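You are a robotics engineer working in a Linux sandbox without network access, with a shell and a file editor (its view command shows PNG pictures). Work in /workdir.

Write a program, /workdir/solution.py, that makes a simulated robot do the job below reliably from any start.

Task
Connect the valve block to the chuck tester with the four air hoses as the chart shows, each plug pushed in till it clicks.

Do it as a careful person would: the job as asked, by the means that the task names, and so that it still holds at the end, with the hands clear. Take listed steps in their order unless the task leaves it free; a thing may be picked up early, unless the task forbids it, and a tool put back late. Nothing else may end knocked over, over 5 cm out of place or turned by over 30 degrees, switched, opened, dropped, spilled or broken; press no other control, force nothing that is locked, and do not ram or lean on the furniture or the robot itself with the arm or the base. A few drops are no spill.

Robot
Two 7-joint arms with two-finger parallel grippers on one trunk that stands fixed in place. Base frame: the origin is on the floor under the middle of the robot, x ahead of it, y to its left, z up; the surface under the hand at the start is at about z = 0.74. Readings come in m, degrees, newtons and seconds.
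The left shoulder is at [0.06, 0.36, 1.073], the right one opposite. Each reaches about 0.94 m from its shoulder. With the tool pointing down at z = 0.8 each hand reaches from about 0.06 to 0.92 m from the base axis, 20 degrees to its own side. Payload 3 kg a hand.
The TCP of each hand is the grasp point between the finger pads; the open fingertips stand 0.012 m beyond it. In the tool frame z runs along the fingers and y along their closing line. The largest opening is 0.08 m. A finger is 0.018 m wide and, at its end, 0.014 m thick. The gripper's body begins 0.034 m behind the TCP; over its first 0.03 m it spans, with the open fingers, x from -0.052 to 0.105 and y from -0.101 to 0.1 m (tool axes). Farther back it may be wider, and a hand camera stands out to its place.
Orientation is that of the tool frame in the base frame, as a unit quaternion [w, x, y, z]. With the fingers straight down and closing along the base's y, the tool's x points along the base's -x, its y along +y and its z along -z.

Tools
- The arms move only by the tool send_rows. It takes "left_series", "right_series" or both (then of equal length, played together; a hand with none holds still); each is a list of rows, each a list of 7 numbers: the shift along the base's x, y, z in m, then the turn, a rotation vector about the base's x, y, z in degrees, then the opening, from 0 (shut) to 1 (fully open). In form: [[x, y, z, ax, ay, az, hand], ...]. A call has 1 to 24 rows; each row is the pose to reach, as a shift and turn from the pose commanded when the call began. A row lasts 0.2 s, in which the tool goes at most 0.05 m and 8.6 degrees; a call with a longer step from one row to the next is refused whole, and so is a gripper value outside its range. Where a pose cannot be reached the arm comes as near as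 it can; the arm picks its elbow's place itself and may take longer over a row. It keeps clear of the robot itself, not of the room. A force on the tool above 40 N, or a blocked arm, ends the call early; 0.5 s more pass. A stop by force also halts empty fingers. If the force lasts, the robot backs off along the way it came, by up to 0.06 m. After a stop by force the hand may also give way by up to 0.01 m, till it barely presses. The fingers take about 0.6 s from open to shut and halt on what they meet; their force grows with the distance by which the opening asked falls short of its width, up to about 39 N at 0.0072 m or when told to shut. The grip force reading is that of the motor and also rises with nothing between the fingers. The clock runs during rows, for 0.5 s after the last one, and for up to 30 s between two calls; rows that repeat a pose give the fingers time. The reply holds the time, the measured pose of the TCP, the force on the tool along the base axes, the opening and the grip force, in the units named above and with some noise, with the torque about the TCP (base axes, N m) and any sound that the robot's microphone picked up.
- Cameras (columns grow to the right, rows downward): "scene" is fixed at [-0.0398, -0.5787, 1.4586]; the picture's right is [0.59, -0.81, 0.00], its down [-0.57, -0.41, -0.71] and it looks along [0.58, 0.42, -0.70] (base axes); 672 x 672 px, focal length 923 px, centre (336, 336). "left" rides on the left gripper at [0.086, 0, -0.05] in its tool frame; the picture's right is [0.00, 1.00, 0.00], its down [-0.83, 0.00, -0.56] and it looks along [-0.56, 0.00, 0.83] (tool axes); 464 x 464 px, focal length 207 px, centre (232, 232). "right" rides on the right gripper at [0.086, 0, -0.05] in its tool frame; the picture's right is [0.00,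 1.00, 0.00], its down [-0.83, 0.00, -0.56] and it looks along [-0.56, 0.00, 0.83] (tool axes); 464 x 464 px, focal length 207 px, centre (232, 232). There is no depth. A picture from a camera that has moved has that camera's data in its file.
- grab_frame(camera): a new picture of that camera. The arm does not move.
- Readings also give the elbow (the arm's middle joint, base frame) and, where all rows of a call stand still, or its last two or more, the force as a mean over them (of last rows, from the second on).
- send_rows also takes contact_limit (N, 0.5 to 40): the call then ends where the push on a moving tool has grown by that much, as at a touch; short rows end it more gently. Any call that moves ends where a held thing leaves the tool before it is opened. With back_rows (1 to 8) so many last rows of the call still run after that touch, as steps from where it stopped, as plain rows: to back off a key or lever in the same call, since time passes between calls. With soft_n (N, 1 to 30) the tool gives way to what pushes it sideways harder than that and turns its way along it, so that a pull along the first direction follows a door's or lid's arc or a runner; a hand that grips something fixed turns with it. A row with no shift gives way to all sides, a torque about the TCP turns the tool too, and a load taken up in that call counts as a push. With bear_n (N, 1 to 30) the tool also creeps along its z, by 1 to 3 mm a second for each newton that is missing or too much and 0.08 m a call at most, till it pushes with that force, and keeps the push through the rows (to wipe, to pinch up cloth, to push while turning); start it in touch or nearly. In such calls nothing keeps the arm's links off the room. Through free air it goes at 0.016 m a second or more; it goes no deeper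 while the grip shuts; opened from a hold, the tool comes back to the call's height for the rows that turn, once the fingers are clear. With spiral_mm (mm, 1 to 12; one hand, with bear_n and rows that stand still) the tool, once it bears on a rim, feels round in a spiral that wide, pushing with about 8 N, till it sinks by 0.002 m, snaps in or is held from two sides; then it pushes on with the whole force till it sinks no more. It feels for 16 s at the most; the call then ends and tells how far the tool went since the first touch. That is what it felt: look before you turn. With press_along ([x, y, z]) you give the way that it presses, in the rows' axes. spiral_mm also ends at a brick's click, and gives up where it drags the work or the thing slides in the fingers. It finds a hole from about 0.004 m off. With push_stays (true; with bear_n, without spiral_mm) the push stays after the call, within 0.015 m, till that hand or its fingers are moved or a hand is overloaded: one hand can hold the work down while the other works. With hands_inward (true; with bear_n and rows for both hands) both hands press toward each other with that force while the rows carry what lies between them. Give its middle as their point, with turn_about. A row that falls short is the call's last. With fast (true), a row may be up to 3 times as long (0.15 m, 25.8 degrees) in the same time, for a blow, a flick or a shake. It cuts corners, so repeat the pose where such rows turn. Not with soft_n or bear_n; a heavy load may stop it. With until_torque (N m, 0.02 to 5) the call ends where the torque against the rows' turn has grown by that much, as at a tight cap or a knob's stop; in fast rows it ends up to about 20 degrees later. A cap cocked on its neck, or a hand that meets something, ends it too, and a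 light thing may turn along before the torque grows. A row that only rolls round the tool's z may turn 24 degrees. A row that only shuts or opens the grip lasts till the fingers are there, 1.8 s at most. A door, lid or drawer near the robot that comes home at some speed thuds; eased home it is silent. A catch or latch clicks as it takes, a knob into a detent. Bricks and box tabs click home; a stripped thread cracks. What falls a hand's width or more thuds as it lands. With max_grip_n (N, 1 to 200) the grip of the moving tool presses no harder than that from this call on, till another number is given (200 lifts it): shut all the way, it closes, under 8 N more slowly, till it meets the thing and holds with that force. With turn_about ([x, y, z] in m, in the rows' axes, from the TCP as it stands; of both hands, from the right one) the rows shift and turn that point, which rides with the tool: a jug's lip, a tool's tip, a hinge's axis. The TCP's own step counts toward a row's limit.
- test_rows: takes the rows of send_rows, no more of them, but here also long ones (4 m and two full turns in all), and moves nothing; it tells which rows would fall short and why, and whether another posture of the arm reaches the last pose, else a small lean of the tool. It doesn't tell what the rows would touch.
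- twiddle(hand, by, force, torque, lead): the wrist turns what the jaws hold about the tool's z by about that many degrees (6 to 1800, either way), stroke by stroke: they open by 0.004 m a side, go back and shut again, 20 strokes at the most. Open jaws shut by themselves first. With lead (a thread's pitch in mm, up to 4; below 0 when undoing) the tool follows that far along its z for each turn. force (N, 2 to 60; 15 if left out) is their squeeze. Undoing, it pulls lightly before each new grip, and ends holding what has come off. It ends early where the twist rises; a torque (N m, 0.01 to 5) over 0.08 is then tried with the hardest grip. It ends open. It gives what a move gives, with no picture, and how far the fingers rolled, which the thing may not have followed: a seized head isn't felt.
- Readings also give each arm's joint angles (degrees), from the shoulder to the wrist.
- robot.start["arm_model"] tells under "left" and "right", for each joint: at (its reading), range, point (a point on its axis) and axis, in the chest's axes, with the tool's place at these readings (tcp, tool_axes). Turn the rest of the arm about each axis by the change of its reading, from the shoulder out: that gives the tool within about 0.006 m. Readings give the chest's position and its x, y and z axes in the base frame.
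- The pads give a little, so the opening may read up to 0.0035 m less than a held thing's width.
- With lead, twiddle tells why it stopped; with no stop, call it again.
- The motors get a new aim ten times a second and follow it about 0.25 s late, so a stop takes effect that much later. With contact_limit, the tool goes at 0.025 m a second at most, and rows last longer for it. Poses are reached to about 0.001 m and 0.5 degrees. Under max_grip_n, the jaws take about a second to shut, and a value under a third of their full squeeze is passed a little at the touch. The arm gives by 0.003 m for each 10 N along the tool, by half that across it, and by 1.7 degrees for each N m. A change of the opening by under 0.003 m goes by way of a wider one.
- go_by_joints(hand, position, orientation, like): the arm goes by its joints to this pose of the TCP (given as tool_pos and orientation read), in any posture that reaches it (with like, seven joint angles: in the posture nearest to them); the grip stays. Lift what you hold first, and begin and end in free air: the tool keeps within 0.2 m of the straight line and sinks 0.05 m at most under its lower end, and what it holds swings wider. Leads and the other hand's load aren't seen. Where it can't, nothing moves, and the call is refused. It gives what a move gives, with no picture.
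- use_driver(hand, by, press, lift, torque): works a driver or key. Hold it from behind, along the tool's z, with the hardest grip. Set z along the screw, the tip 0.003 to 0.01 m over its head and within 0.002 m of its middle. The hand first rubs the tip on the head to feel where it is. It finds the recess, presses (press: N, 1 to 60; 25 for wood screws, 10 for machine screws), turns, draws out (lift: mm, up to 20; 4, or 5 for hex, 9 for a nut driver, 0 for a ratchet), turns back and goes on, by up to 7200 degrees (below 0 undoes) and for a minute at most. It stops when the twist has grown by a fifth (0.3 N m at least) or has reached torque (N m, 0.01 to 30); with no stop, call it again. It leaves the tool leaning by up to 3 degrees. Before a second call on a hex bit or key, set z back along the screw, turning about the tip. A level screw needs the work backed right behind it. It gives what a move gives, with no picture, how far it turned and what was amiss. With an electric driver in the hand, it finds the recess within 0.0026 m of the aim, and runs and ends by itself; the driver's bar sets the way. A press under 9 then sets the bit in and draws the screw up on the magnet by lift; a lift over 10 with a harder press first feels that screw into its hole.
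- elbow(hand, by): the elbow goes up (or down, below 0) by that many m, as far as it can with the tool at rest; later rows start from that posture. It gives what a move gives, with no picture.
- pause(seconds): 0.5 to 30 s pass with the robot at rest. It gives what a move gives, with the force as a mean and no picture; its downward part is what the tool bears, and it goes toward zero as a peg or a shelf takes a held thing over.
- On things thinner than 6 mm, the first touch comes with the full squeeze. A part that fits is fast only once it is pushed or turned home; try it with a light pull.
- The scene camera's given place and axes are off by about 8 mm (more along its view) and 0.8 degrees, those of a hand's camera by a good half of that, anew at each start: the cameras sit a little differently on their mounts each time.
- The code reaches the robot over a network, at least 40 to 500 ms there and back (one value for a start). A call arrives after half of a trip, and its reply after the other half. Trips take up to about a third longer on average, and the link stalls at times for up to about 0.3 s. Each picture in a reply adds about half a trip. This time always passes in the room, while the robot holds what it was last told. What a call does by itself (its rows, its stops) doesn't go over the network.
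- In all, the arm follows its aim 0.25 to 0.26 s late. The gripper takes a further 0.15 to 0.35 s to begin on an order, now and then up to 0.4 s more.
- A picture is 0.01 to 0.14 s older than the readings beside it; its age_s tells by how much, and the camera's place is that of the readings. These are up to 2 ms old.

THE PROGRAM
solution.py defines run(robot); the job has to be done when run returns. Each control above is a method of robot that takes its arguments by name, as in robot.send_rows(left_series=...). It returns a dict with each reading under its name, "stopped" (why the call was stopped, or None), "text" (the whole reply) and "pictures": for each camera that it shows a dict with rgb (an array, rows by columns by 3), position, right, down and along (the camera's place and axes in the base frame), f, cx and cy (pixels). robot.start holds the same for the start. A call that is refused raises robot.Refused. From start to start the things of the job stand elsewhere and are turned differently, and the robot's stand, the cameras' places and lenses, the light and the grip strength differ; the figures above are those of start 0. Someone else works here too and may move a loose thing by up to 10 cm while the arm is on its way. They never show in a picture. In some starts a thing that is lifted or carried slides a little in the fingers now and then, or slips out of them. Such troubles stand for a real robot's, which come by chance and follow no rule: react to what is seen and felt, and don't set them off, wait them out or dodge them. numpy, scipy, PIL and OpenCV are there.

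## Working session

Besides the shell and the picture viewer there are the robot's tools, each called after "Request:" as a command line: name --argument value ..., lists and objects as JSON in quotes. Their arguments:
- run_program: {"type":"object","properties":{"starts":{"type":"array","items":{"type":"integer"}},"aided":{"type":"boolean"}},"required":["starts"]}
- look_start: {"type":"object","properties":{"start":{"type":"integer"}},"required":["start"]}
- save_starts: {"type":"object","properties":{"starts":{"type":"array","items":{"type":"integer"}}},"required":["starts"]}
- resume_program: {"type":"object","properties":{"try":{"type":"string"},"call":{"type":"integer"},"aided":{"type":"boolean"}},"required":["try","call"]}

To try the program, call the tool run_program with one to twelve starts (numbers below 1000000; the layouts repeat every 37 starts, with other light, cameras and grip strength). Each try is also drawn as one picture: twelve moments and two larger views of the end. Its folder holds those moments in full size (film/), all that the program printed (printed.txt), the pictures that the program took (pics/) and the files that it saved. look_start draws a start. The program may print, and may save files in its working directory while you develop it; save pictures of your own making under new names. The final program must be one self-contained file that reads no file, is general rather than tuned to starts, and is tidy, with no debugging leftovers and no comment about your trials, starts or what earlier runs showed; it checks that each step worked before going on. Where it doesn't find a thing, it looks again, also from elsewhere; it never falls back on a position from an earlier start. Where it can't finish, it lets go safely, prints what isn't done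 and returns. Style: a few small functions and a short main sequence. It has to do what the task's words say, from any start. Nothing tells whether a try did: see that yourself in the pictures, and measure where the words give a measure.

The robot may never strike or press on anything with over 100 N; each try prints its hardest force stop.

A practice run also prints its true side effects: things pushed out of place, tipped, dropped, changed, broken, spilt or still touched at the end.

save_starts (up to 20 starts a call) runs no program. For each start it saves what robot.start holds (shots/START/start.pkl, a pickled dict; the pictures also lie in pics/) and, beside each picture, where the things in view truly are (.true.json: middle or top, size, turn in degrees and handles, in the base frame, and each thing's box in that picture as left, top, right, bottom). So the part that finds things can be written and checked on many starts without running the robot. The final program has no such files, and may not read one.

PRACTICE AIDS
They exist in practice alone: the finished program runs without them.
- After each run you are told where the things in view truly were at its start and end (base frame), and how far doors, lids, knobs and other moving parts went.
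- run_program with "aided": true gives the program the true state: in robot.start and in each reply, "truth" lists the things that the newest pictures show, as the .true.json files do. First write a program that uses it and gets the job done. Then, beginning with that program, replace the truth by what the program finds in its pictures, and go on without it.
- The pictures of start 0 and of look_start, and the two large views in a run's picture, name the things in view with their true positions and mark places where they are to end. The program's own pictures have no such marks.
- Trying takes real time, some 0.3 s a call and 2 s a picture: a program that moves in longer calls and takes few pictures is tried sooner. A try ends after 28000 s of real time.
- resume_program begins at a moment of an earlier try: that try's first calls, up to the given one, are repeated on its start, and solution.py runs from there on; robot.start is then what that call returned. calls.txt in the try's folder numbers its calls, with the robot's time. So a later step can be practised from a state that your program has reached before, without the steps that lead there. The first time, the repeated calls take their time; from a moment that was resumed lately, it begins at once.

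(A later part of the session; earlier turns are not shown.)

View /workdir/v/scenesall.png

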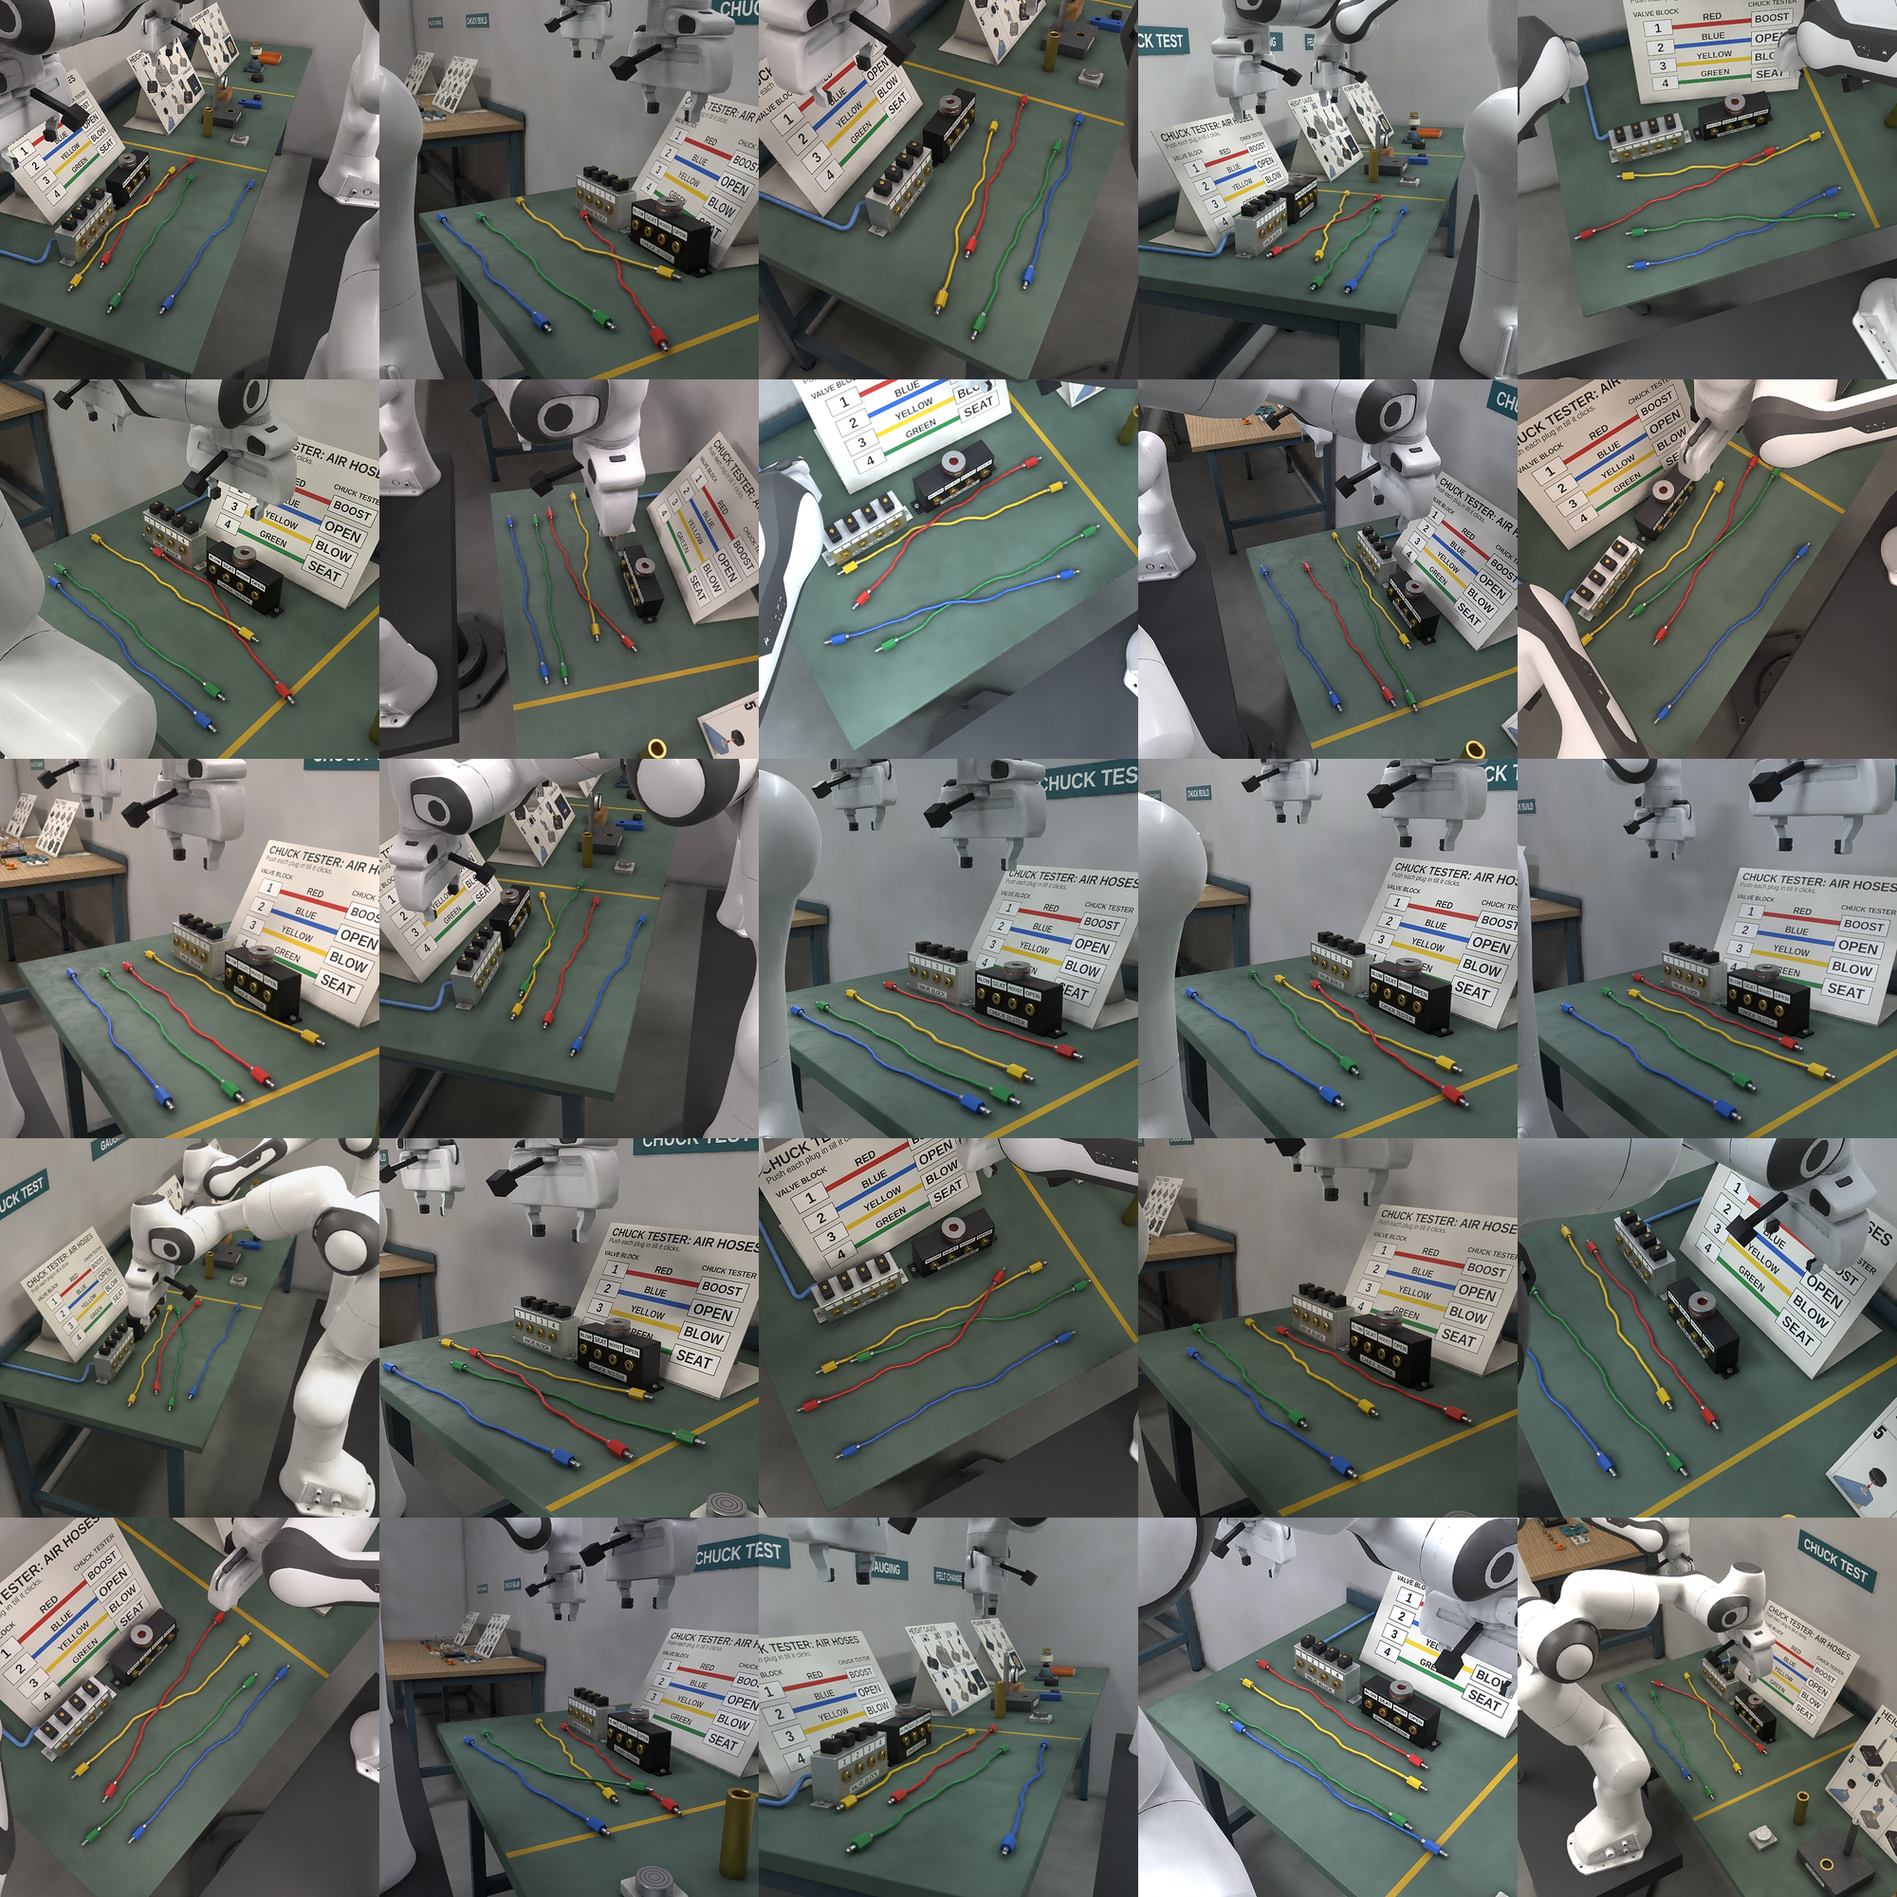

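```bash
cd /workdir; mkdir -p dev; cat > dev/geo.py <<'E'
import numpy as np, json, pickle, cv2
from PIL import Image
def load(path):
    p=json.load(open(path.replace('.png','.json')))
    for k in ('position','right','down','along'): p[k]=np.array(p[k],float)
    p['rgb']=np.array(Image.open(path).convert('RGB')); return p
def ray(p,u,v):
    d=p['along']+p['right']*(u-p['cx'])/p['f']+p['down']*(v-p['cy'])/p['f']; return d/np.linalg.norm(d)
def onz(p,u,v,z):
    d=ray(p,u,v); return p['position']+d*(z-p['position'][2])/d[2]
def proj(p,X):
    d=np.asarray(X)-p['position']; z=d@p['along']
    return np.stack([p['cx']+p['f']*(d@p['right'])/z,p['cy']+p['f']*(d@p['down'])/z],-1)
def tri(obs):
    A=np.zeros((3,3));b=np.zeros(3)
    for p,u,v in obs:
        d=ray(p,u,v);M=np.eye(3)-np.outer(d,d);A+=M;b+=M@p['position']
    return np.linalg.solve(A,b)
def sheet(ims,path,cols=3,scale=1):
    ims=[cv2.resize(i,None,fx=scale,fy=scale,interpolation=cv2.INTER_CUBIC) if scale!=1 else i for i in ims]
    h=max(i.shape[0] for i in ims);w=max(i.shape[1] for i in ims)
    rows=(len(ims)+cols-1)//cols
    W=np.zeros((rows*h,cols*w,3),np.uint8)
    for k,i in enumerate(ims):
        if i.ndim==2:i=np.dstack([i]*3)
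        W[k//cols*h:k//cols*h+i.shape[0],k%cols*w:k%cols*w+i.shape[1]]=i
    Image.fromarray(W).save(path)
E
python3 - <<'E'
import sys; sys.path.insert(0,'dev')
from geo import *
s=load('shots/0/pics/000_scene.png');l=load('shots/0/pics/000_left.png');r=load('shots/0/pics/000_right.png')
print(tri([(s,160,212),(l,229,166)]),tri([(s,236,250),(l,147,166)]))
print(tri([(s,400,329),(r,271,142)]),tri([(s,307,285),(r,349,142)]))
print(tri([(s,370,246),(r,315,172),(l,27,194)]))
print(tri([(s,171,157),(l,224,199)]))
import json
for s in range(37):
    T={}
    for c in ('scene','left','right'):
        for t in json.load(open(f'/workdir/shots/{s}/pics/000_{c}.true.json'))['things']:
            T[(t['name'],tuple(t['centre']))]=t
    print(s,' '.join(f"{k[0][0]}({k[1][0]:.2f},{k[1][1]:.2f},{k[1][2]:.3f}|{t['yaw']:.0f},{t['tilt']})" for k,t in sorted(T.items()) if 'plug' in k[0]))
E
```

```text
[0.57460909 0.12628226 0.77971327] [ 0.56972625 -0.00230341  0.78744019]
[ 0.57506028 -0.22135881  0.77506059] [ 0.57612442 -0.09693369  0.77083138]
[ 0.60015177 -0.16609142  0.84213495]
[0.60000163 0.11982466 0.84848452]
0 b(0.33,-0.34,0.748|-167,90) g(0.40,0.10,0.748|-163,90) g(0.44,-0.38,0.748|-162,90) r(0.53,-0.37,0.748|-164,90) r(0.54,0.12,0.748|-168,90) y(0.45,-0.27,0.748|-169,90) y(0.51,0.22,0.748|-168,90)
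1 b(0.30,0.21,0.748|-160,90) b(0.35,-0.28,0.748|-163,90) g(0.35,0.34,0.748|-162,90) g(0.40,-0.15,0.748|-162,90) r(0.52,0.29,0.748|-162,90) r(0.56,-0.20,0.748|-158,90) y(0.45,0.26,0.748|-153,90) y(0.52,-0.23,0.748|-154,90)
2 b(0.30,0.15,0.748|-164,90) b(0.33,-0.34,0.748|-167,90) g(0.34,-0.26,0.748|-168,90) g(0.34,0.23,0.748|-169,90) r(0.41,0.14,0.748|-174,90) r(0.54,-0.33,0.748|-2,90) y(0.46,-0.36,0.748|176,90) y(0.52,0.13,0.748|-169,90)
3 b(0.34,0.11,0.748|170,90) b(0.37,-0.38,0.748|176,90) g(0.37,0.20,0.748|-173,90) g(0.43,-0.29,0.748|-162,90) r(0.41,0.24,0.748|-167,90) r(0.44,-0.26,0.748|-168,90) y(0.52,0.12,0.748|-153,90) y(0.59,-0.36,0.748|-154,90)
4 b(0.40,0.12,0.748|-165,90) b(0.40,-0.37,0.748|-158,90) g(0.39,0.27,0.748|-169,90) g(0.43,-0.22,0.748|-160,90) r(0.55,0.15,0.754|20,91) r(0.60,-0.34,0.748|-177,90) y(0.54,0.30,0.748|-159,90) y(0.55,-0.19,0.748|-155,90)
5 b(0.38,-0.40,0.748|86,90) b(0.42,0.09,0.748|-110,86) g(0.36,0.16,0.748|-169,90) g(0.43,-0.33,0.748|-170,90) r(0.51,-0.45,0.748|161,90) r(0.60,0.02,0.748|-128,86) y(0.52,0.05,0.748|-138,90) y(0.63,-0.42,0.748|-144,90)
6 b(0.28,0.05,0.748|-167,90) b(0.37,-0.44,0.748|-180,90) g(0.31,0.16,0.748|-174,90) g(0.38,-0.33,0.748|-161,90) r(0.53,-0.30,0.748|174,90) r(0.59,0.18,0.748|159,90) y(0.48,-0.42,0.748|-165,90) y(0.52,0.07,0.748|-165,90)
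7 b(0.35,0.18,0.748|-169,90) g(0.45,0.24,0.748|16,90) g(0.47,-0.23,0.748|161,88) r(0.47,-0.32,0.748|11,90) r(0.61,0.15,0.748|-179,90) y(0.52,0.15,0.748|-157,90) y(0.60,-0.33,0.748|-156,90)
8 b(0.29,-0.25,0.748|-173,90) b(0.32,0.24,0.748|-170,90) g(0.37,-0.37,0.748|-168,90) g(0.37,0.12,0.748|-168,90) r(0.42,-0.37,0.748|-164,90) r(0.43,0.12,0.748|-167,90) y(0.50,0.09,0.748|-149,90) y(0.60,-0.39,0.748|-150,90)
9 b(0.29,0.30,0.748|-164,90) b(0.31,-0.19,0.748|-167,90) g(0.37,0.29,0.748|-167,90) g(0.38,-0.20,0.748|-166,90) r(0.42,0.17,0.748|-166,90) r(0.52,-0.31,0.748|-174,90) y(0.43,0.25,0.748|-165,90) y(0.53,-0.23,0.748|-167,90)
10 b(0.41,0.15,0.748|-157,90) b(0.49,-0.33,0.748|-161,90) g(0.49,0.14,0.748|158,90) g(0.58,-0.31,0.748|-161,90) r(0.64,-0.23,0.748|-165,90) r(0.66,0.26,0.748|-168,90) y(0.51,-0.31,0.749|-105,85) y(0.56,0.18,0.748|151,90)
11 b(0.28,-0.19,0.748|-176,90) b(0.33,0.30,0.748|-173,90) g(0.41,-0.23,0.748|167,90) g(0.48,0.26,0.748|169,90) r(0.40,0.15,0.749|-57,86) r(0.46,-0.32,0.748|-121,90) y(0.51,0.33,0.748|-20,90) y(0.53,-0.15,0.749|-69,86)
12 b(0.32,-0.26,0.748|-178,90) b(0.39,0.23,0.748|-175,90) g(0.49,0.26,0.748|-167,90) g(0.50,-0.23,0.748|-166,90) r(0.54,-0.32,0.748|15,90) r(0.57,0.16,0.748|-173,90) y(0.57,-0.24,0.748|-180,90) y(0.60,0.24,0.748|161,90)
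13 b(0.27,0.16,0.748|-165,90) b(0.29,-0.33,0.748|-169,90) g(0.35,0.13,0.748|-166,90) g(0.37,-0.36,0.748|-165,90) r(0.41,-0.44,0.748|154,90) r(0.56,0.02,0.748|160,90) y(0.47,0.18,0.748|-22,90) y(0.54,-0.30,0.748|-68,87)
14 b(0.35,0.07,0.748|-161,90) b(0.40,-0.42,0.748|-165,90) g(0.39,0.19,0.748|-166,90) g(0.41,-0.30,0.748|-165,90) r(0.47,0.05,0.748|-158,90) r(0.55,-0.43,0.748|-155,90) y(0.47,0.18,0.748|-149,90) y(0.57,-0.30,0.748|-149,90)
15 b(0.33,-0.26,0.748|-171,90) b(0.34,0.23,0.748|-168,90) g(0.40,-0.25,0.748|-167,90) g(0.40,0.24,0.748|-168,90) r(0.43,-0.35,0.748|-163,90) r(0.54,0.12,0.748|-164,90) y(0.44,0.11,0.748|169,90) y(0.53,-0.37,0.748|98,90)
16 b(0.31,0.15,0.748|154,90) b(0.36,-0.34,0.748|-179,90) g(0.29,-0.34,0.748|-44,90) g(0.39,0.14,0.748|177,90) r(0.42,0.25,0.748|-170,90) r(0.50,-0.23,0.749|-82,86) y(0.51,-0.36,0.748|-177,90) y(0.54,0.12,0.748|170,90)
17 b(0.31,-0.35,0.748|-172,90) b(0.32,0.14,0.748|-168,90) g(0.36,0.17,0.748|-168,90) g(0.36,-0.32,0.748|-167,90) r(0.45,-0.41,0.748|141,90) r(0.56,0.06,0.748|-176,90) y(0.49,0.22,0.748|-168,90) y(0.51,-0.27,0.749|-88,86)
18 b(0.34,0.09,0.748|-164,90) b(0.37,-0.40,0.748|-167,90) g(0.41,-0.41,0.748|-168,90) g(0.42,0.08,0.748|-168,90) r(0.47,0.10,0.748|179,90) r(0.58,-0.37,0.748|-62,89) y(0.51,-0.32,0.748|160,90) y(0.56,0.16,0.748|-174,90)
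19 b(0.30,-0.31,0.748|144,90) b(0.44,0.16,0.748|44,90) g(0.35,-0.40,0.748|-168,90) g(0.38,0.09,0.748|-166,90) r(0.48,0.08,0.748|173,90) r(0.56,-0.40,0.748|154,90) y(0.48,-0.41,0.748|166,90) y(0.56,0.07,0.748|178,90)
20 b(0.32,0.20,0.748|-161,90) b(0.37,-0.29,0.748|-164,90) g(0.53,-0.35,0.748|-173,90) g(0.57,0.14,0.748|-173,90) r(0.45,0.17,0.748|-163,90) r(0.49,-0.32,0.748|-159,90) y(0.59,0.29,0.748|-161,90) y(0.59,-0.20,0.748|-161,90)
21 b(0.28,-0.22,0.748|-177,90) b(0.33,0.27,0.748|-174,90) g(0.44,-0.36,0.748|1,90) g(0.51,0.12,0.748|167,90) r(0.43,0.14,0.748|-177,90) r(0.50,-0.35,0.748|-166,90) y(0.53,-0.24,0.748|-170,90) y(0.57,0.24,0.748|172,90)
22 b(0.30,-0.45,0.748|-173,90) b(0.33,0.04,0.748|-170,90) g(0.39,-0.48,0.748|-167,90) g(0.39,0.01,0.748|-168,90) r(0.45,-0.48,0.748|-164,90) r(0.45,0.01,0.748|-167,90) y(0.52,0.05,0.748|-154,90) y(0.58,-0.44,0.748|-155,90)
23 b(0.32,-0.28,0.748|-177,90) b(0.39,0.21,0.748|-174,90) g(0.53,-0.43,0.748|-4,90) g(0.54,0.07,0.748|-180,90) r(0.46,0.15,0.748|-166,90) r(0.47,-0.34,0.748|-163,90) y(0.54,0.14,0.748|44,90) y(0.62,-0.33,0.748|-152,90)
24 b(0.31,0.08,0.748|-165,90) b(0.33,-0.41,0.748|-168,90) g(0.36,0.08,0.748|-166,90) g(0.37,-0.41,0.748|-166,90) r(0.54,0.11,0.748|-166,90) r(0.55,-0.38,0.748|-163,90) y(0.44,-0.38,0.748|-163,90) y(0.45,0.11,0.748|-162,90)
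25 b(0.30,0.15,0.748|-164,90) b(0.32,-0.34,0.748|-168,90) g(0.39,-0.29,0.748|-175,90) g(0.46,0.20,0.748|-176,90) r(0.46,-0.43,0.748|146,90) r(0.54,0.05,0.748|151,90) y(0.49,0.13,0.748|-178,90) y(0.52,-0.36,0.748|-163,90)
26 b(0.32,-0.46,0.748|-172,90) b(0.33,0.03,0.748|-168,90) g(0.39,-0.42,0.748|-173,90) g(0.45,0.07,0.748|-174,90) r(0.54,-0.38,0.748|-165,90) r(0.56,0.11,0.748|-169,90) y(0.48,0.01,0.748|-159,90) y(0.50,-0.48,0.748|-160,90)
27 b(0.42,-0.33,0.748|-171,90) b(0.43,0.16,0.748|-168,90) g(0.47,0.23,0.748|-172,90) g(0.62,-0.24,0.748|-179,90) r(0.54,0.18,0.748|-159,90) r(0.57,-0.31,0.748|-12,90) y(0.58,0.25,0.748|-152,90) y(0.65,-0.24,0.748|-153,90)
28 b(0.28,0.04,0.748|-162,90) b(0.32,-0.45,0.748|-166,90) g(0.39,-0.04,0.748|-163,90) g(0.49,-0.52,0.748|-137,90) r(0.39,-0.48,0.748|158,90) r(0.45,0.01,0.748|57,90) y(0.44,0.10,0.748|-166,90) y(0.55,-0.37,0.748|-165,90)
29 b(0.32,0.21,0.748|-167,90) b(0.32,-0.28,0.748|-170,90) g(0.40,-0.38,0.748|-168,90) g(0.48,0.11,0.748|53,90) r(0.43,0.24,0.748|-175,90) r(0.50,-0.23,0.749|-59,86) y(0.48,-0.31,0.748|-161,90) y(0.49,0.18,0.748|173,90)
30 b(0.33,0.10,0.748|-165,90) b(0.35,-0.39,0.748|-168,90) g(0.36,-0.25,0.748|-171,90) g(0.39,0.24,0.748|-171,90) r(0.54,0.11,0.748|-163,90) r(0.57,-0.38,0.748|-160,90) y(0.47,-0.28,0.748|-166,90) y(0.51,0.21,0.748|-165,90)
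31 b(0.33,-0.21,0.748|-164,90) g(0.37,0.22,0.748|-161,90) g(0.43,-0.27,0.748|-160,90) r(0.52,-0.23,0.748|-165,90) r(0.53,0.26,0.748|-168,90) y(0.47,-0.15,0.748|-165,90) y(0.50,0.34,0.748|-164,90)
32 b(0.33,-0.34,0.748|-172,90) b(0.34,0.15,0.748|-168,90) g(0.38,-0.28,0.748|-171,90) g(0.41,0.21,0.748|-172,90) r(0.44,0.12,0.748|164,90) r(0.53,-0.36,0.748|159,90) y(0.45,-0.35,0.748|-178,90) y(0.52,0.13,0.748|176,90)
33 b(0.29,0.07,0.748|-159,90) b(0.38,-0.41,0.748|165,90) g(0.34,0.12,0.748|-178,90) g(0.51,-0.32,0.751|-34,88) r(0.52,-0.40,0.748|98,90) r(0.55,0.09,0.748|172,90) y(0.45,-0.32,0.748|85,90) y(0.50,0.17,0.748|174,90)
34 b(0.28,0.17,0.748|-163,90) b(0.32,-0.32,0.748|-166,90) g(0.40,-0.24,0.748|-176,90) g(0.47,0.24,0.748|-177,90) r(0.47,-0.41,0.748|155,90) r(0.49,0.09,0.748|-170,90) y(0.51,-0.35,0.748|159,90) y(0.56,0.14,0.748|-171,90)
35 b(0.40,0.03,0.748|159,90) b(0.44,-0.46,0.748|151,90) g(0.42,0.10,0.748|164,90) g(0.45,-0.39,0.748|155,90) r(0.59,-0.32,0.748|-164,90) r(0.59,0.17,0.748|-167,90) y(0.51,0.14,0.748|-158,90) y(0.54,-0.35,0.748|-159,90)
36 b(0.29,0.23,0.748|-166,90) b(0.30,-0.26,0.748|-169,90) g(0.33,-0.36,0.748|-174,90) g(0.38,0.13,0.748|-174,90) r(0.41,0.18,0.748|-147,90) r(0.55,-0.29,0.748|4,91) y(0.45,-0.32,0.748|166,90) y(0.53,0.16,0.748|130,90)
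```

```bash
cd /workdir; cat > dev/base.py <<'E'
import numpy as np, cv2, pickle, time
from scipy.spatial.transform import Rotation as Rot

def rot_of(q): return Rot.from_quat([q[1],q[2],q[3],q[0]])
def quat_of(R):
    q=R.as_quat(); return [float(q[3]),float(q[0]),float(q[1]),float(q[2])]
DOWN=rot_of([0,0,1,0])
def ori(yaw=0,tilt=0,flip=False):
    """heading yaw; fingers lean forward by tilt; flip puts the camera in front"""
    return Rot.from_euler('z',yaw,degrees=True)*Rot.from_euler('y',-tilt,degrees=True)*Rot.from_euler('z',180 if flip else 0,degrees=True)*DOWN
class B:
    def __init__(s,robot):
        s.r=robot; s.last=robot.start; s.grip={h:min(1,robot.start[h+'_width']/0.08) for h in('left','right')}; s.log=[]
    def pose(s,h): return np.array(s.last[h+'_tool_pos']),rot_of(s.last[h+'_orientation'])
    def rows(s,h,p,R=None,g=None,step=0.04,ast=8,n=1):
        p0,R0=s.pose(h); R=R0 if R is None else R
        if g is not None: s.grip[h]=g
        d=np.array(p)-p0; w=(R*R0.inv()).as_rotvec(degrees=True)
        n=max(n,int(np.ceil(max(np.linalg.norm(d)/step,np.linalg.norm(w)/ast))))
        return [[*map(float,d*k/n),*map(float,w*k/n),float(s.grip[h])] for k in range(1,n+1)]
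    def send(s,h,rows,**kw):
        s.last=s.r.send_rows(**{h+'_series':rows},**kw); return s.last
    def go(s,h,p,R=None,g=None,step=0.04,ast=8,n=1,**kw):
        while True:
            rows=s.rows(h,p,R,g,step,ast,n)
            s.send(h,rows[:24],**kw)
            if len(rows)<=24 or s.last['stopped']: break
        q,Q=s.pose(h)
        print('go',h,np.round(p,4),'err',np.round((q-p)*1000,1),'' if R is None else np.round((Q*R.inv()).as_rotvec(degrees=True),2),s.last['stopped'],'F',s.last[h+'_wrist_force'],'w',s.last[h+'_width'],s.last[h+'_joint angles'],list(s.last.get('pictures',{})))
        return s.last
    def snap(s,c,tag=''):
        r=s.r.grab_frame(camera=c); p=r['pictures'][c]
        s.log.append(dict(tag=tag,cam=c,pic=p,read={k:v for k,v in r.items() if k!='pictures'})); pickle.dump(s.log,open('log.pkl','wb'))
        return p
E
cat dev/base.py > solution.py; cat >> solution.py <<'E'
def run(robot):
    b=B(robot)
    r=b.go('right',[0.45,-0.40,1.05])
    print(r['text'])
    print(robot.grab_frame(camera='left')['text'])
    for p,yaw,t in [([0.55,0.06,0.92],0,0),([0.53,0.06,0.85],0,25),([0.53,0.10,0.83],0,25),([0.53,0.02,0.83],0,25),([0.52,0.14,0.83],-30,25),([0.52,-0.02,0.83],30,25),([0.50,0.06,0.82],0,35)]:
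        b.go('left',p,ori(yaw,t)); b.snap('left')
    b.go('left',[0.45,0.25,1.0],ori(0,0))
    for p,yaw,t in [([0.55,-0.16,0.92],0,0),([0.53,-0.16,0.85],0,25),([0.53,-0.12,0.83],0,25),([0.53,-0.20,0.83],0,25),([0.52,-0.08,0.83],-30,25),([0.52,-0.24,0.83],30,25),([0.50,-0.16,0.82],0,35)]:
        b.go('right',p,ori(yaw,t)); b.snap('right')
    b.go('right',[0.45,-0.3,0.95],ori(0,0))
    for h,y in (('left',0.06),('right',-0.16)):
        for t in (30,45,60):
            p0,R0=b.pose(h)
            w=(ori(0,t,True)*R0.inv()).as_rotvec(degrees=True)
            print(h,t,robot.test_rows(**{h+'_series':[[*(np.array([0.54,y,0.785])-p0),*w,1]]})['text'])
E
```

```text
(no output)
```

Request:
run_program --starts '[0]' --aided true

```text
start 0: the program ran to its end; ended at 37 s after 38 calls; force stops 0; side effects: none; picture: runs/003_start0/film.png
truly, at the start (base frame, m): red air hose middle [0.536, -0.126, 0.744]; red hose plug middle [0.54, 0.12, 0.748], turned -168.0 degrees; red hose plug middle [0.532, -0.371, 0.748], turned -164.0 degrees; blue air hose middle [0.313, -0.094, 0.744]; blue hose plug middle [0.326, -0.339, 0.748], turned -167.0 degrees; yellow air hose middle [0.478, -0.021, 0.744]; yellow hose plug middle [0.508, 0.222, 0.748], turned -168.0 degrees; yellow hose plug middle [0.447, -0.265, 0.748], turned -169.0 degrees; green air hose middle [0.421, -0.14, 0.744]; green hose plug middle [0.401, 0.105, 0.748], turned -163.0 degrees; green hose plug middle [0.441, -0.384, 0.748], turned -162.0 degrees; hose chart middle [0.792, -0.141, 0.873], turned -96.0 degrees; brass height sleeve middle [0.49, -0.56, 0.794], turned -90.0 degrees
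truly, at the end (base frame, m): red air hose middle [0.536, -0.126, 0.744]; red hose plug middle [0.54, 0.12, 0.748], turned -168.0 degrees; red hose plug middle [0.532, -0.371, 0.748], turned -164.0 degrees; blue air hose middle [0.313, -0.094, 0.744]; blue hose plug middle [0.326, -0.339, 0.748], turned -167.0 degrees; yellow air hose middle [0.478, -0.021, 0.744]; yellow hose plug middle [0.447, -0.265, 0.748], turned -169.0 degrees; green air hose middle [0.421, -0.14, 0.744]; green hose plug middle [0.441, -0.384, 0.748], turned -162.0 degrees; brass height sleeve middle [0.49, -0.56, 0.794], turned -90.0 degrees; anvil holder middle [0.37, -0.56, 0.747], turned -90.0 degrees; hose chart middle [0.792, -0.141, 0.873], turned -96.0 degrees
 -0.5, 0.2] w 0.0798 [23.0, 16.0, 8.8, 122.1, -3.6, 42.2, 34.1] []
go left [0.53 0.06 0.85] err [0.5 0.5 2.1] [-0.25  0.18  0.06] None F [-1.1, -0.8, 0.5] w 0.0798 [47.8, 20.8, -18.7, 134.0, -52.1, 7.6, 82.2] []
go left [0.53 0.1  0.83] err [-0.2  0.4 -0.8] [ 0.   -0.29  0.  ] None F [0.2, 0.0, -1.3] w 0.0798 [51.8, 24.1, -28.2, 135.6, -62.0, 0.5, 89.8] []
go left [0.53 0.02 0.83] err [1.2 0.6 0.2] [ 0.31 -0.07  0.19] None F [0.3, 0.9, 0.4] w 0.0798 [50.6, 26.6, -17.4, 128.3, -50.6, 9.3, 85.5] []
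go left [0.52 0.14 0.83] err [ 2.  -0.9 -1.3] [ 0.01  0.24 -0.29] None F [-0.6, 0.5, -0.8] w 0.0798 [42.6, 26.2, -30.2, 136.6, -75.5, -18.6, 66.3] []
go left [ 0.52 -0.02  0.83] err [0.3 1.2 1. ] [-0.03  0.21  0.43] None F [0.3, -0.3, -0.6] w 0.0798 [61.0, 29.8, -18.9, 120.2, -31.9, 28.8, 103.1] []
go left [0.5  0.06 0.82] err [-0.8 -1.6  1.3] [-0.05 -0.17 -0.62] None F [0.1, 0.1, -0.5] w 0.0798 [95.8, 48.8, -66.2, 135.1, -66.9, -19.1, 119.5] []
go left [0.45 0.25 1.  ] err [-0.4 -2.2 -0.4] [ 0.23 -0.34  0.34] None F [0.9, -0.1, 0.0] w 0.0798 [56.6, -24.8, -40.6, 149.8, -20.9, 51.2, 32.5] []
go right [ 0.55 -0.16  0.92] err [-0.2  0.9 -0.5] [-0.11  0.11  0.  ] None F [-0.7, 0.2, 0.0] w 0.0799 [11.6, 9.9, 10.7, 130.9, -3.0, 39.6, 24.4] []
go right [ 0.53 -0.16  0.85] err [-0.2 -0.6  0.4] [ 0.37 -0.07  0.43] None F [0.1, 0.1, -0.3] w 0.0799 [47.1, 18.3, -31.2, 140.9, -66.8, -2.0, 86.0] []
go right [ 0.53 -0.12  0.83] err [0.5 0.7 0. ] [-0.24 -0.07 -0.52] None F [-0.2, 0.3, -0.2] w 0.0799 [50.7, 23.3, -29.2, 136.7, -64.2, -0.1, 90.4] []
go right [ 0.53 -0.2   0.83] err [-0.5 -2.   3.5] [ 0.06 -0.18  0.25] None F [0.6, 0.9, -0.2] w 0.0799 [60.0, 26.6, -49.9, 142.2, -67.8, -13.9, 87.4] []
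go right [ 0.52 -0.08  0.83] err [0.5 0.8 0. ] [-0.15  0.16 -0.2 ] None F [-0.4, 0.3, -0.5] w 0.0799 [61.2, 24.1, -27.9, 133.1, -38.4, 19.2, 102.3] []
go right [ 0.52 -0.24  0.83] err [ 0.7  1.7 -2.6] [-0.14  0.2   0.37] None F [-0.4, 0.0, 0.2] w 0.0799 [46.4, 31.2, -47.3, 141.2, -74.7, -32.6, 57.2] []
go right [ 0.5  -0.16  0.82] err [ 1.1 -2.1  1.8] [ 0.18 -0.02 -0.18] None F [-0.4, -0.2, 0.7] w 0.0799 [81.3, 36.0, -51.8, 153.7, -10.9, -26.3, 53.6] []
go right [ 0.45 -0.3   0.95] err [ 0.3  1.  -1.8] [ 0.   -0.46  0.23] None F [-1.4, 0.5, -1.8] w 0.0799 [70.2, -31.3, -64.8, 153.2, -39.2, 48.1, 37.2] []
left 30 every row is in reach
left 45 every row is in reach
left 60 every row is in reach
right 30 every row is in reach
right 45 every row is in reach
right 60 every row is in reach
```

```bash
cd /workdir; ls runs/003_start0 runs/003_start0/pics; head -30 runs/003_start0/printed.txt; cat runs/003_start0/calls.txt | head -8; python3 - <<'E'
import sys; sys.path.insert(0,'dev')
from geo import *
L=pickle.load(open('runs/003_start0/log.pkl','rb'))
sheet([l['pic']['rgb'] for l in L],'v/a.png',4)
E
```

```text
runs/003_start0:
calls.txt
film
film.png
log.pkl
pics
printed.txt
solution.py

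runs/003_start0/pics:
000_left.json
000_left.png
000_right.json
000_right.png
000_scene.json
000_scene.png
002_left.json
002_left.png
004_left.json
004_left.png
007_left.json
007_left.png
009_left.json
009_left.png
011_left.json
011_left.png
014_left.json
014_left.png
016_left.json
016_left.png
018_left.json
018_left.png
023_right.json
023_right.png
025_right.json
025_right.png
027_right.json
027_right.png
030_right.json
030_right.png
032_right.json
032_right.png
034_right.json
034_right.png
037_right.json
037_right.png
go right [ 0.45 -0.4   1.05] err [-1.6  0.1 -1.5]  None F [0.1, 0.2, 0.1] w 0.0799 [-0.8, -26.4, -4.9, 149.0, -2.4, 57.2, -3.9] []
clock: 1.7
left_tool_pos: [0.5635, 0.1285, 1.0691]
left_orientation: [0.0, 0.0, 1.0, 0.0]
left_wrist_force: [0.1, 0.2, -0.7]
left_moment: [-0.03, 0.02, 0.0]
left_width: 0.0798
left_finger_force: 0.1
left_joint angles: [18.6, 1.3, 6.2, 117.3, -0.2, 61.5, 24.8]
left_elbow: [0.1429, 0.3234, 1.3867]
right_tool_pos: [0.4484, -0.3999, 1.0485]
right_orientation: [0.002, 0.0, 1.0, 0.001]
right_wrist_force: [0.1, 0.2, 0.1]
right_moment: [-0.03, 0.07, 0.03]
right_width: 0.0799
right_finger_force: 0.0
right_joint angles: [-0.8, -26.4, -4.9, 149.0, -2.4, 57.2, -3.9]
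right_elbow: [-0.007, -0.3654, 1.3919]
right joints allow a turn about the tool's z of: [170.0, -250.0]
chest position: [0.0002, 0.0001, 1.073]
chest axes: [[1.0, -0.0001, -0.0001], [0.0001, 1.0, -0.0001], [0.0001, 0.0001, 1.0]]
taken
go left [0.55 0.06 0.92] err [-2.8 -0.7 -2.1] [ 0.    0.   -0.11] None F [0.3, -0.5, 0.2] w 0.0798 [23.0, 16.0, 8.8, 122.1, -3.6, 42.2, 34.1] []
go left [0.53 0.06 0.85] err [0.5 0.5 2.1] [-0.25  0.18  0.06] None F [-1.1, -0.8, 0.5] w 0.0798 [47.8, 20.8, -18.7, 134.0, -52.1, 7.6, 82.2] []
go left [0.53 0.1  0.83] err [-0.2  0.4 -0.8] [ 0.   -0.29  0.  ] None F [0.2, 0.0, -1.3] w 0.0798 [51.8, 24.1, -28.2, 135.6, -62.0, 0.5, 89.8] []
go left [0.53 0.02 0.83] err [1.2 0.6 0.2] [ 0.31 -0.07  0.19] None F [0.3, 0.9, 0.4] w 0.0798 [50.6, 26.6, -17.4, 128.3, -50.6, 9.3, 85.5] []
go left [0.52 0.14 0.83] err [ 2.  -0.9 -1.3] [ 0.01  0.24 -0.29] None F [-0.6, 0.5, -0.8] w 0.0798 [42.6, 26.2, -30.2, 136.6, -75.5, -18.6, 66.3] []
go left [ 0.52 -0.02  0.83] err [0.3 1.2 1. ] [-0.03  0.21  0.43] None F [0.3, -0.3, -0.6] w 0.0798 [61.0, 29.8, -18.9, 120.2, -31.9, 28.8, 103.1] []
go left [0.5  0.06 0.82] err [-0.8 -1.6  1.3] [-0.05 -0.17 -0.62] None F [0.1, 0.1, -0.5] w 0.0798 [95.8, 48.8, -66.2, 135.1, -66.9, -19.1, 119.5] []
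go left [0.45 0.25 1.  ] err [-0.4 -2.2 -0.4] [ 0.23 -0.34  0.34] None F [0.9, -0.1, 0.0] w 0.0798 [56.6, -24.8, -40.6, 149.8, -20.9, 51.2, 32.5] []
1 1.7 s send_rows
2 1.9 s grab_frame
3 3.9 s send_rows
4 4.1 s grab_frame
5 5.9 s send_rows
6 6.2 s grab_frame
7 7.4 s send_rows
8 7.6 s grab_frame
```

View /workdir/v/a.png

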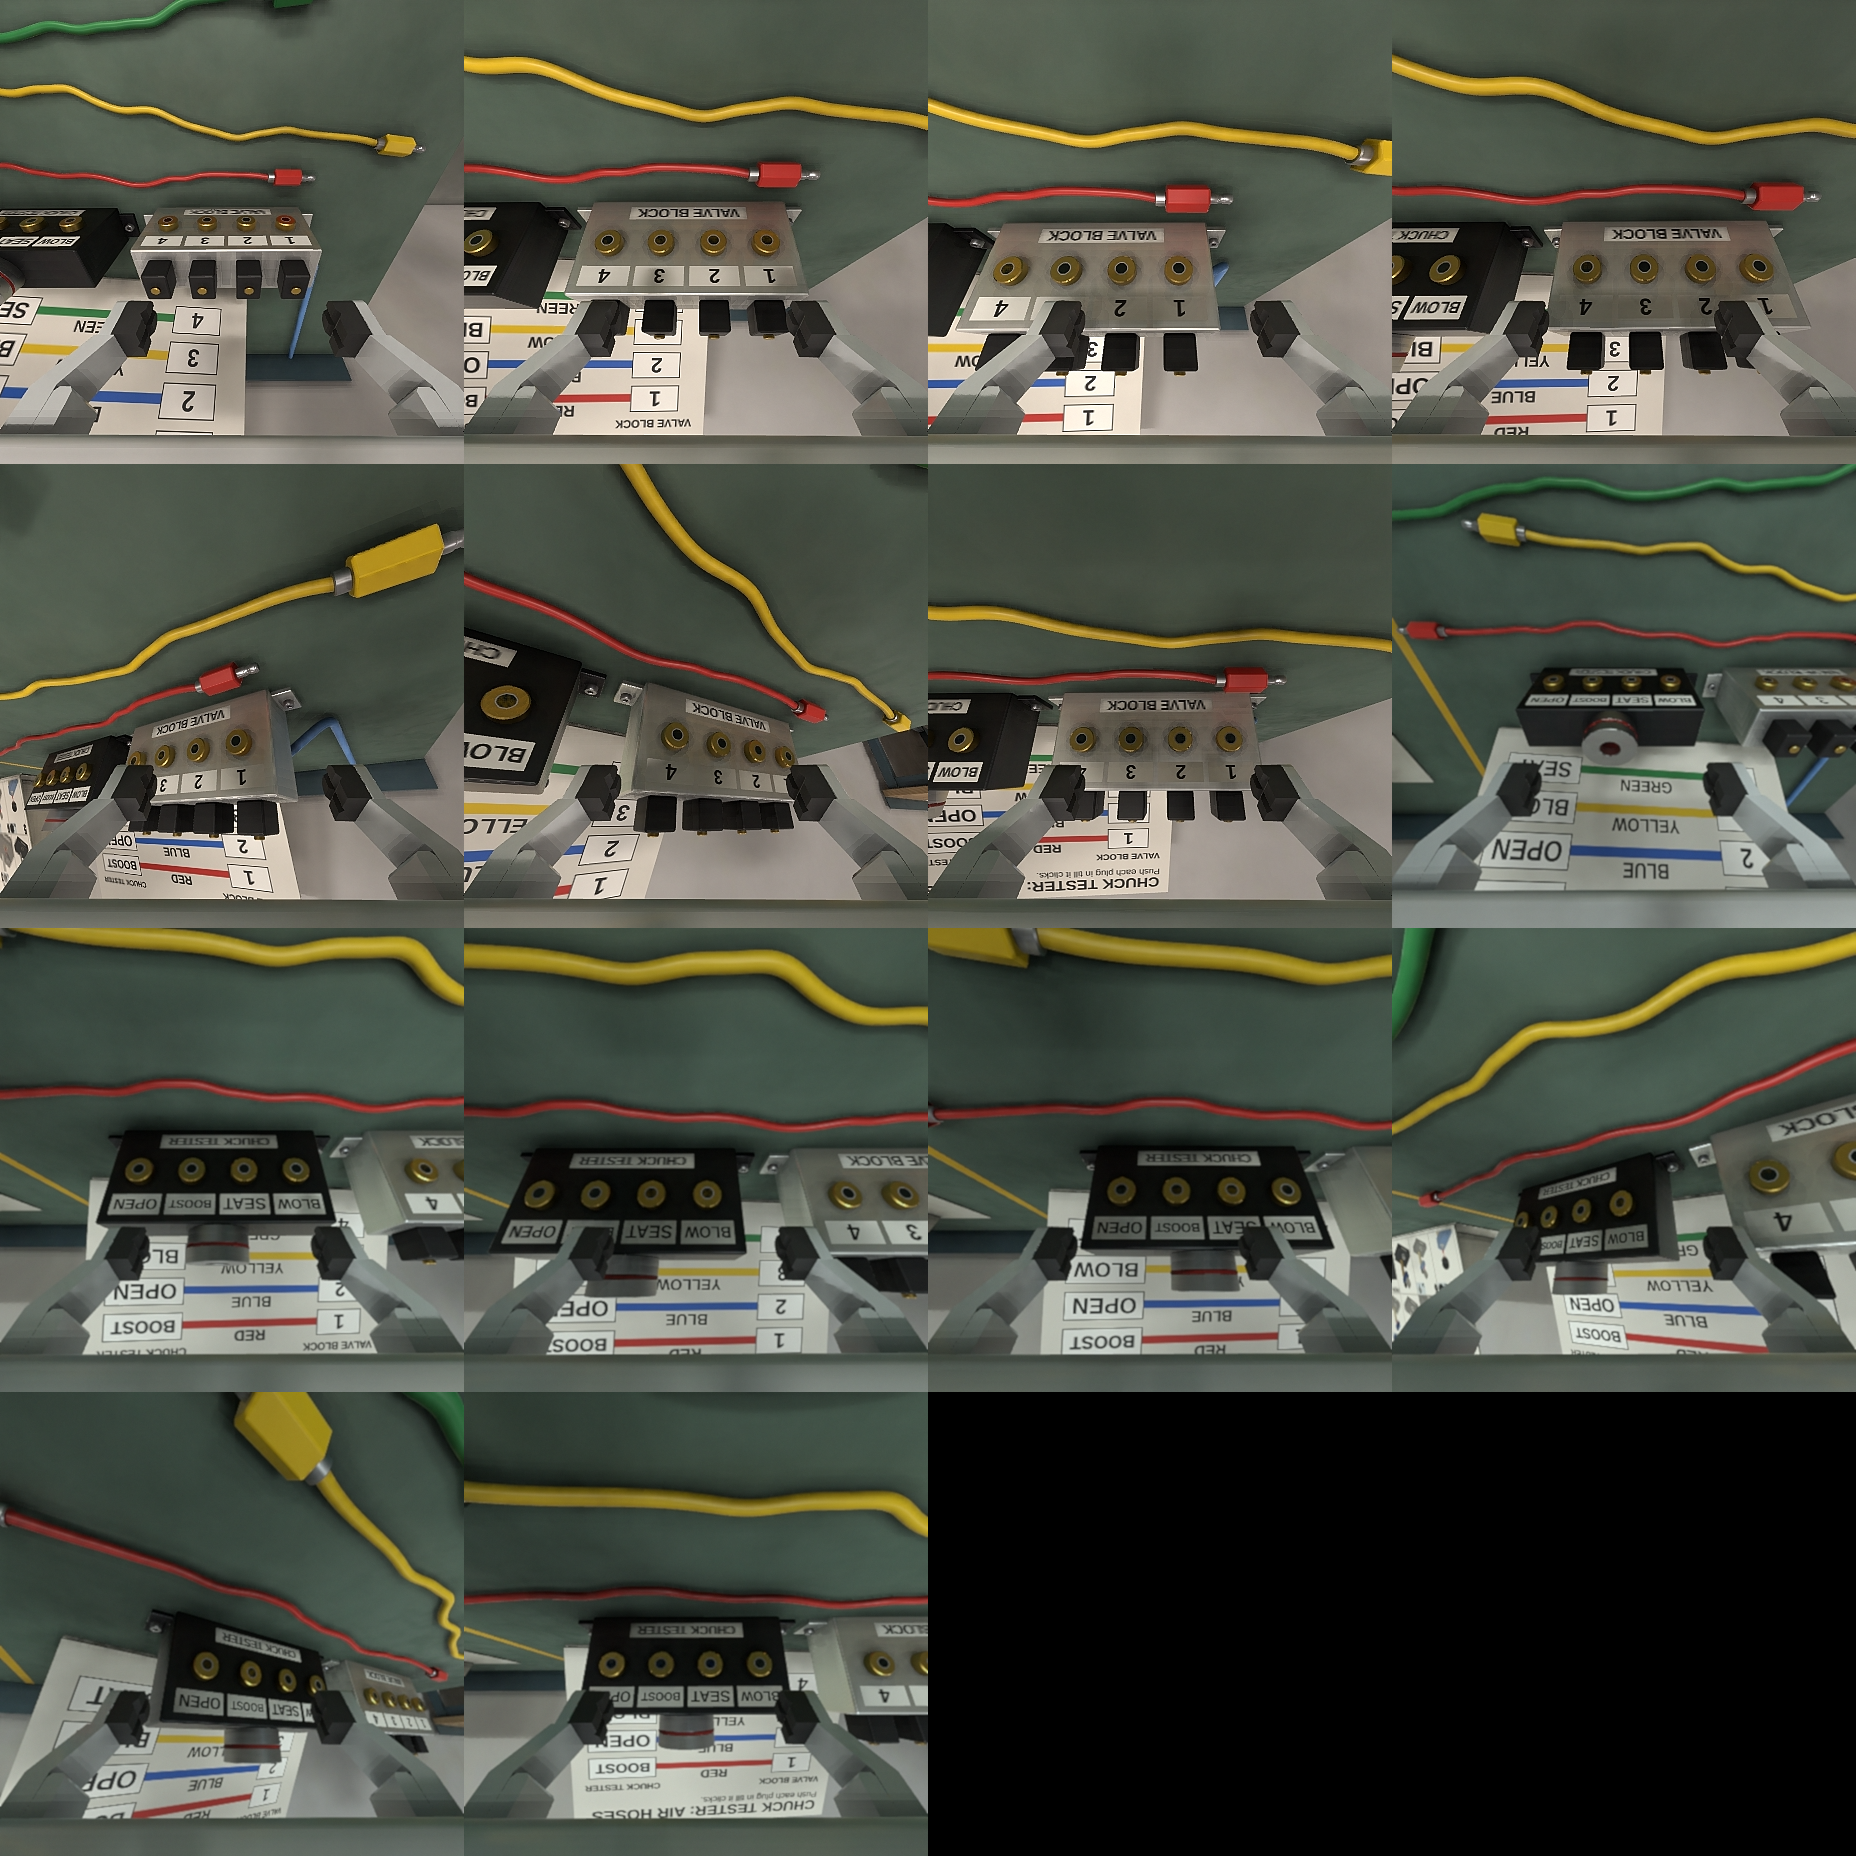

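```bash
cd /workdir; python3 - <<'E'
import sys; sys.path.insert(0,'dev')
from geo import *
L=pickle.load(open('runs/003_start0/log.pkl','rb'))
im=lambda i:L[i]['pic']['rgb']
sheet([im(2)[170:340,30:330],im(4)[40:210,164:464],im(5)[170:340,0:300],im(10)[180:350,140:440]],'v/a.png',2,3)
E
```

```text
(no output)
```

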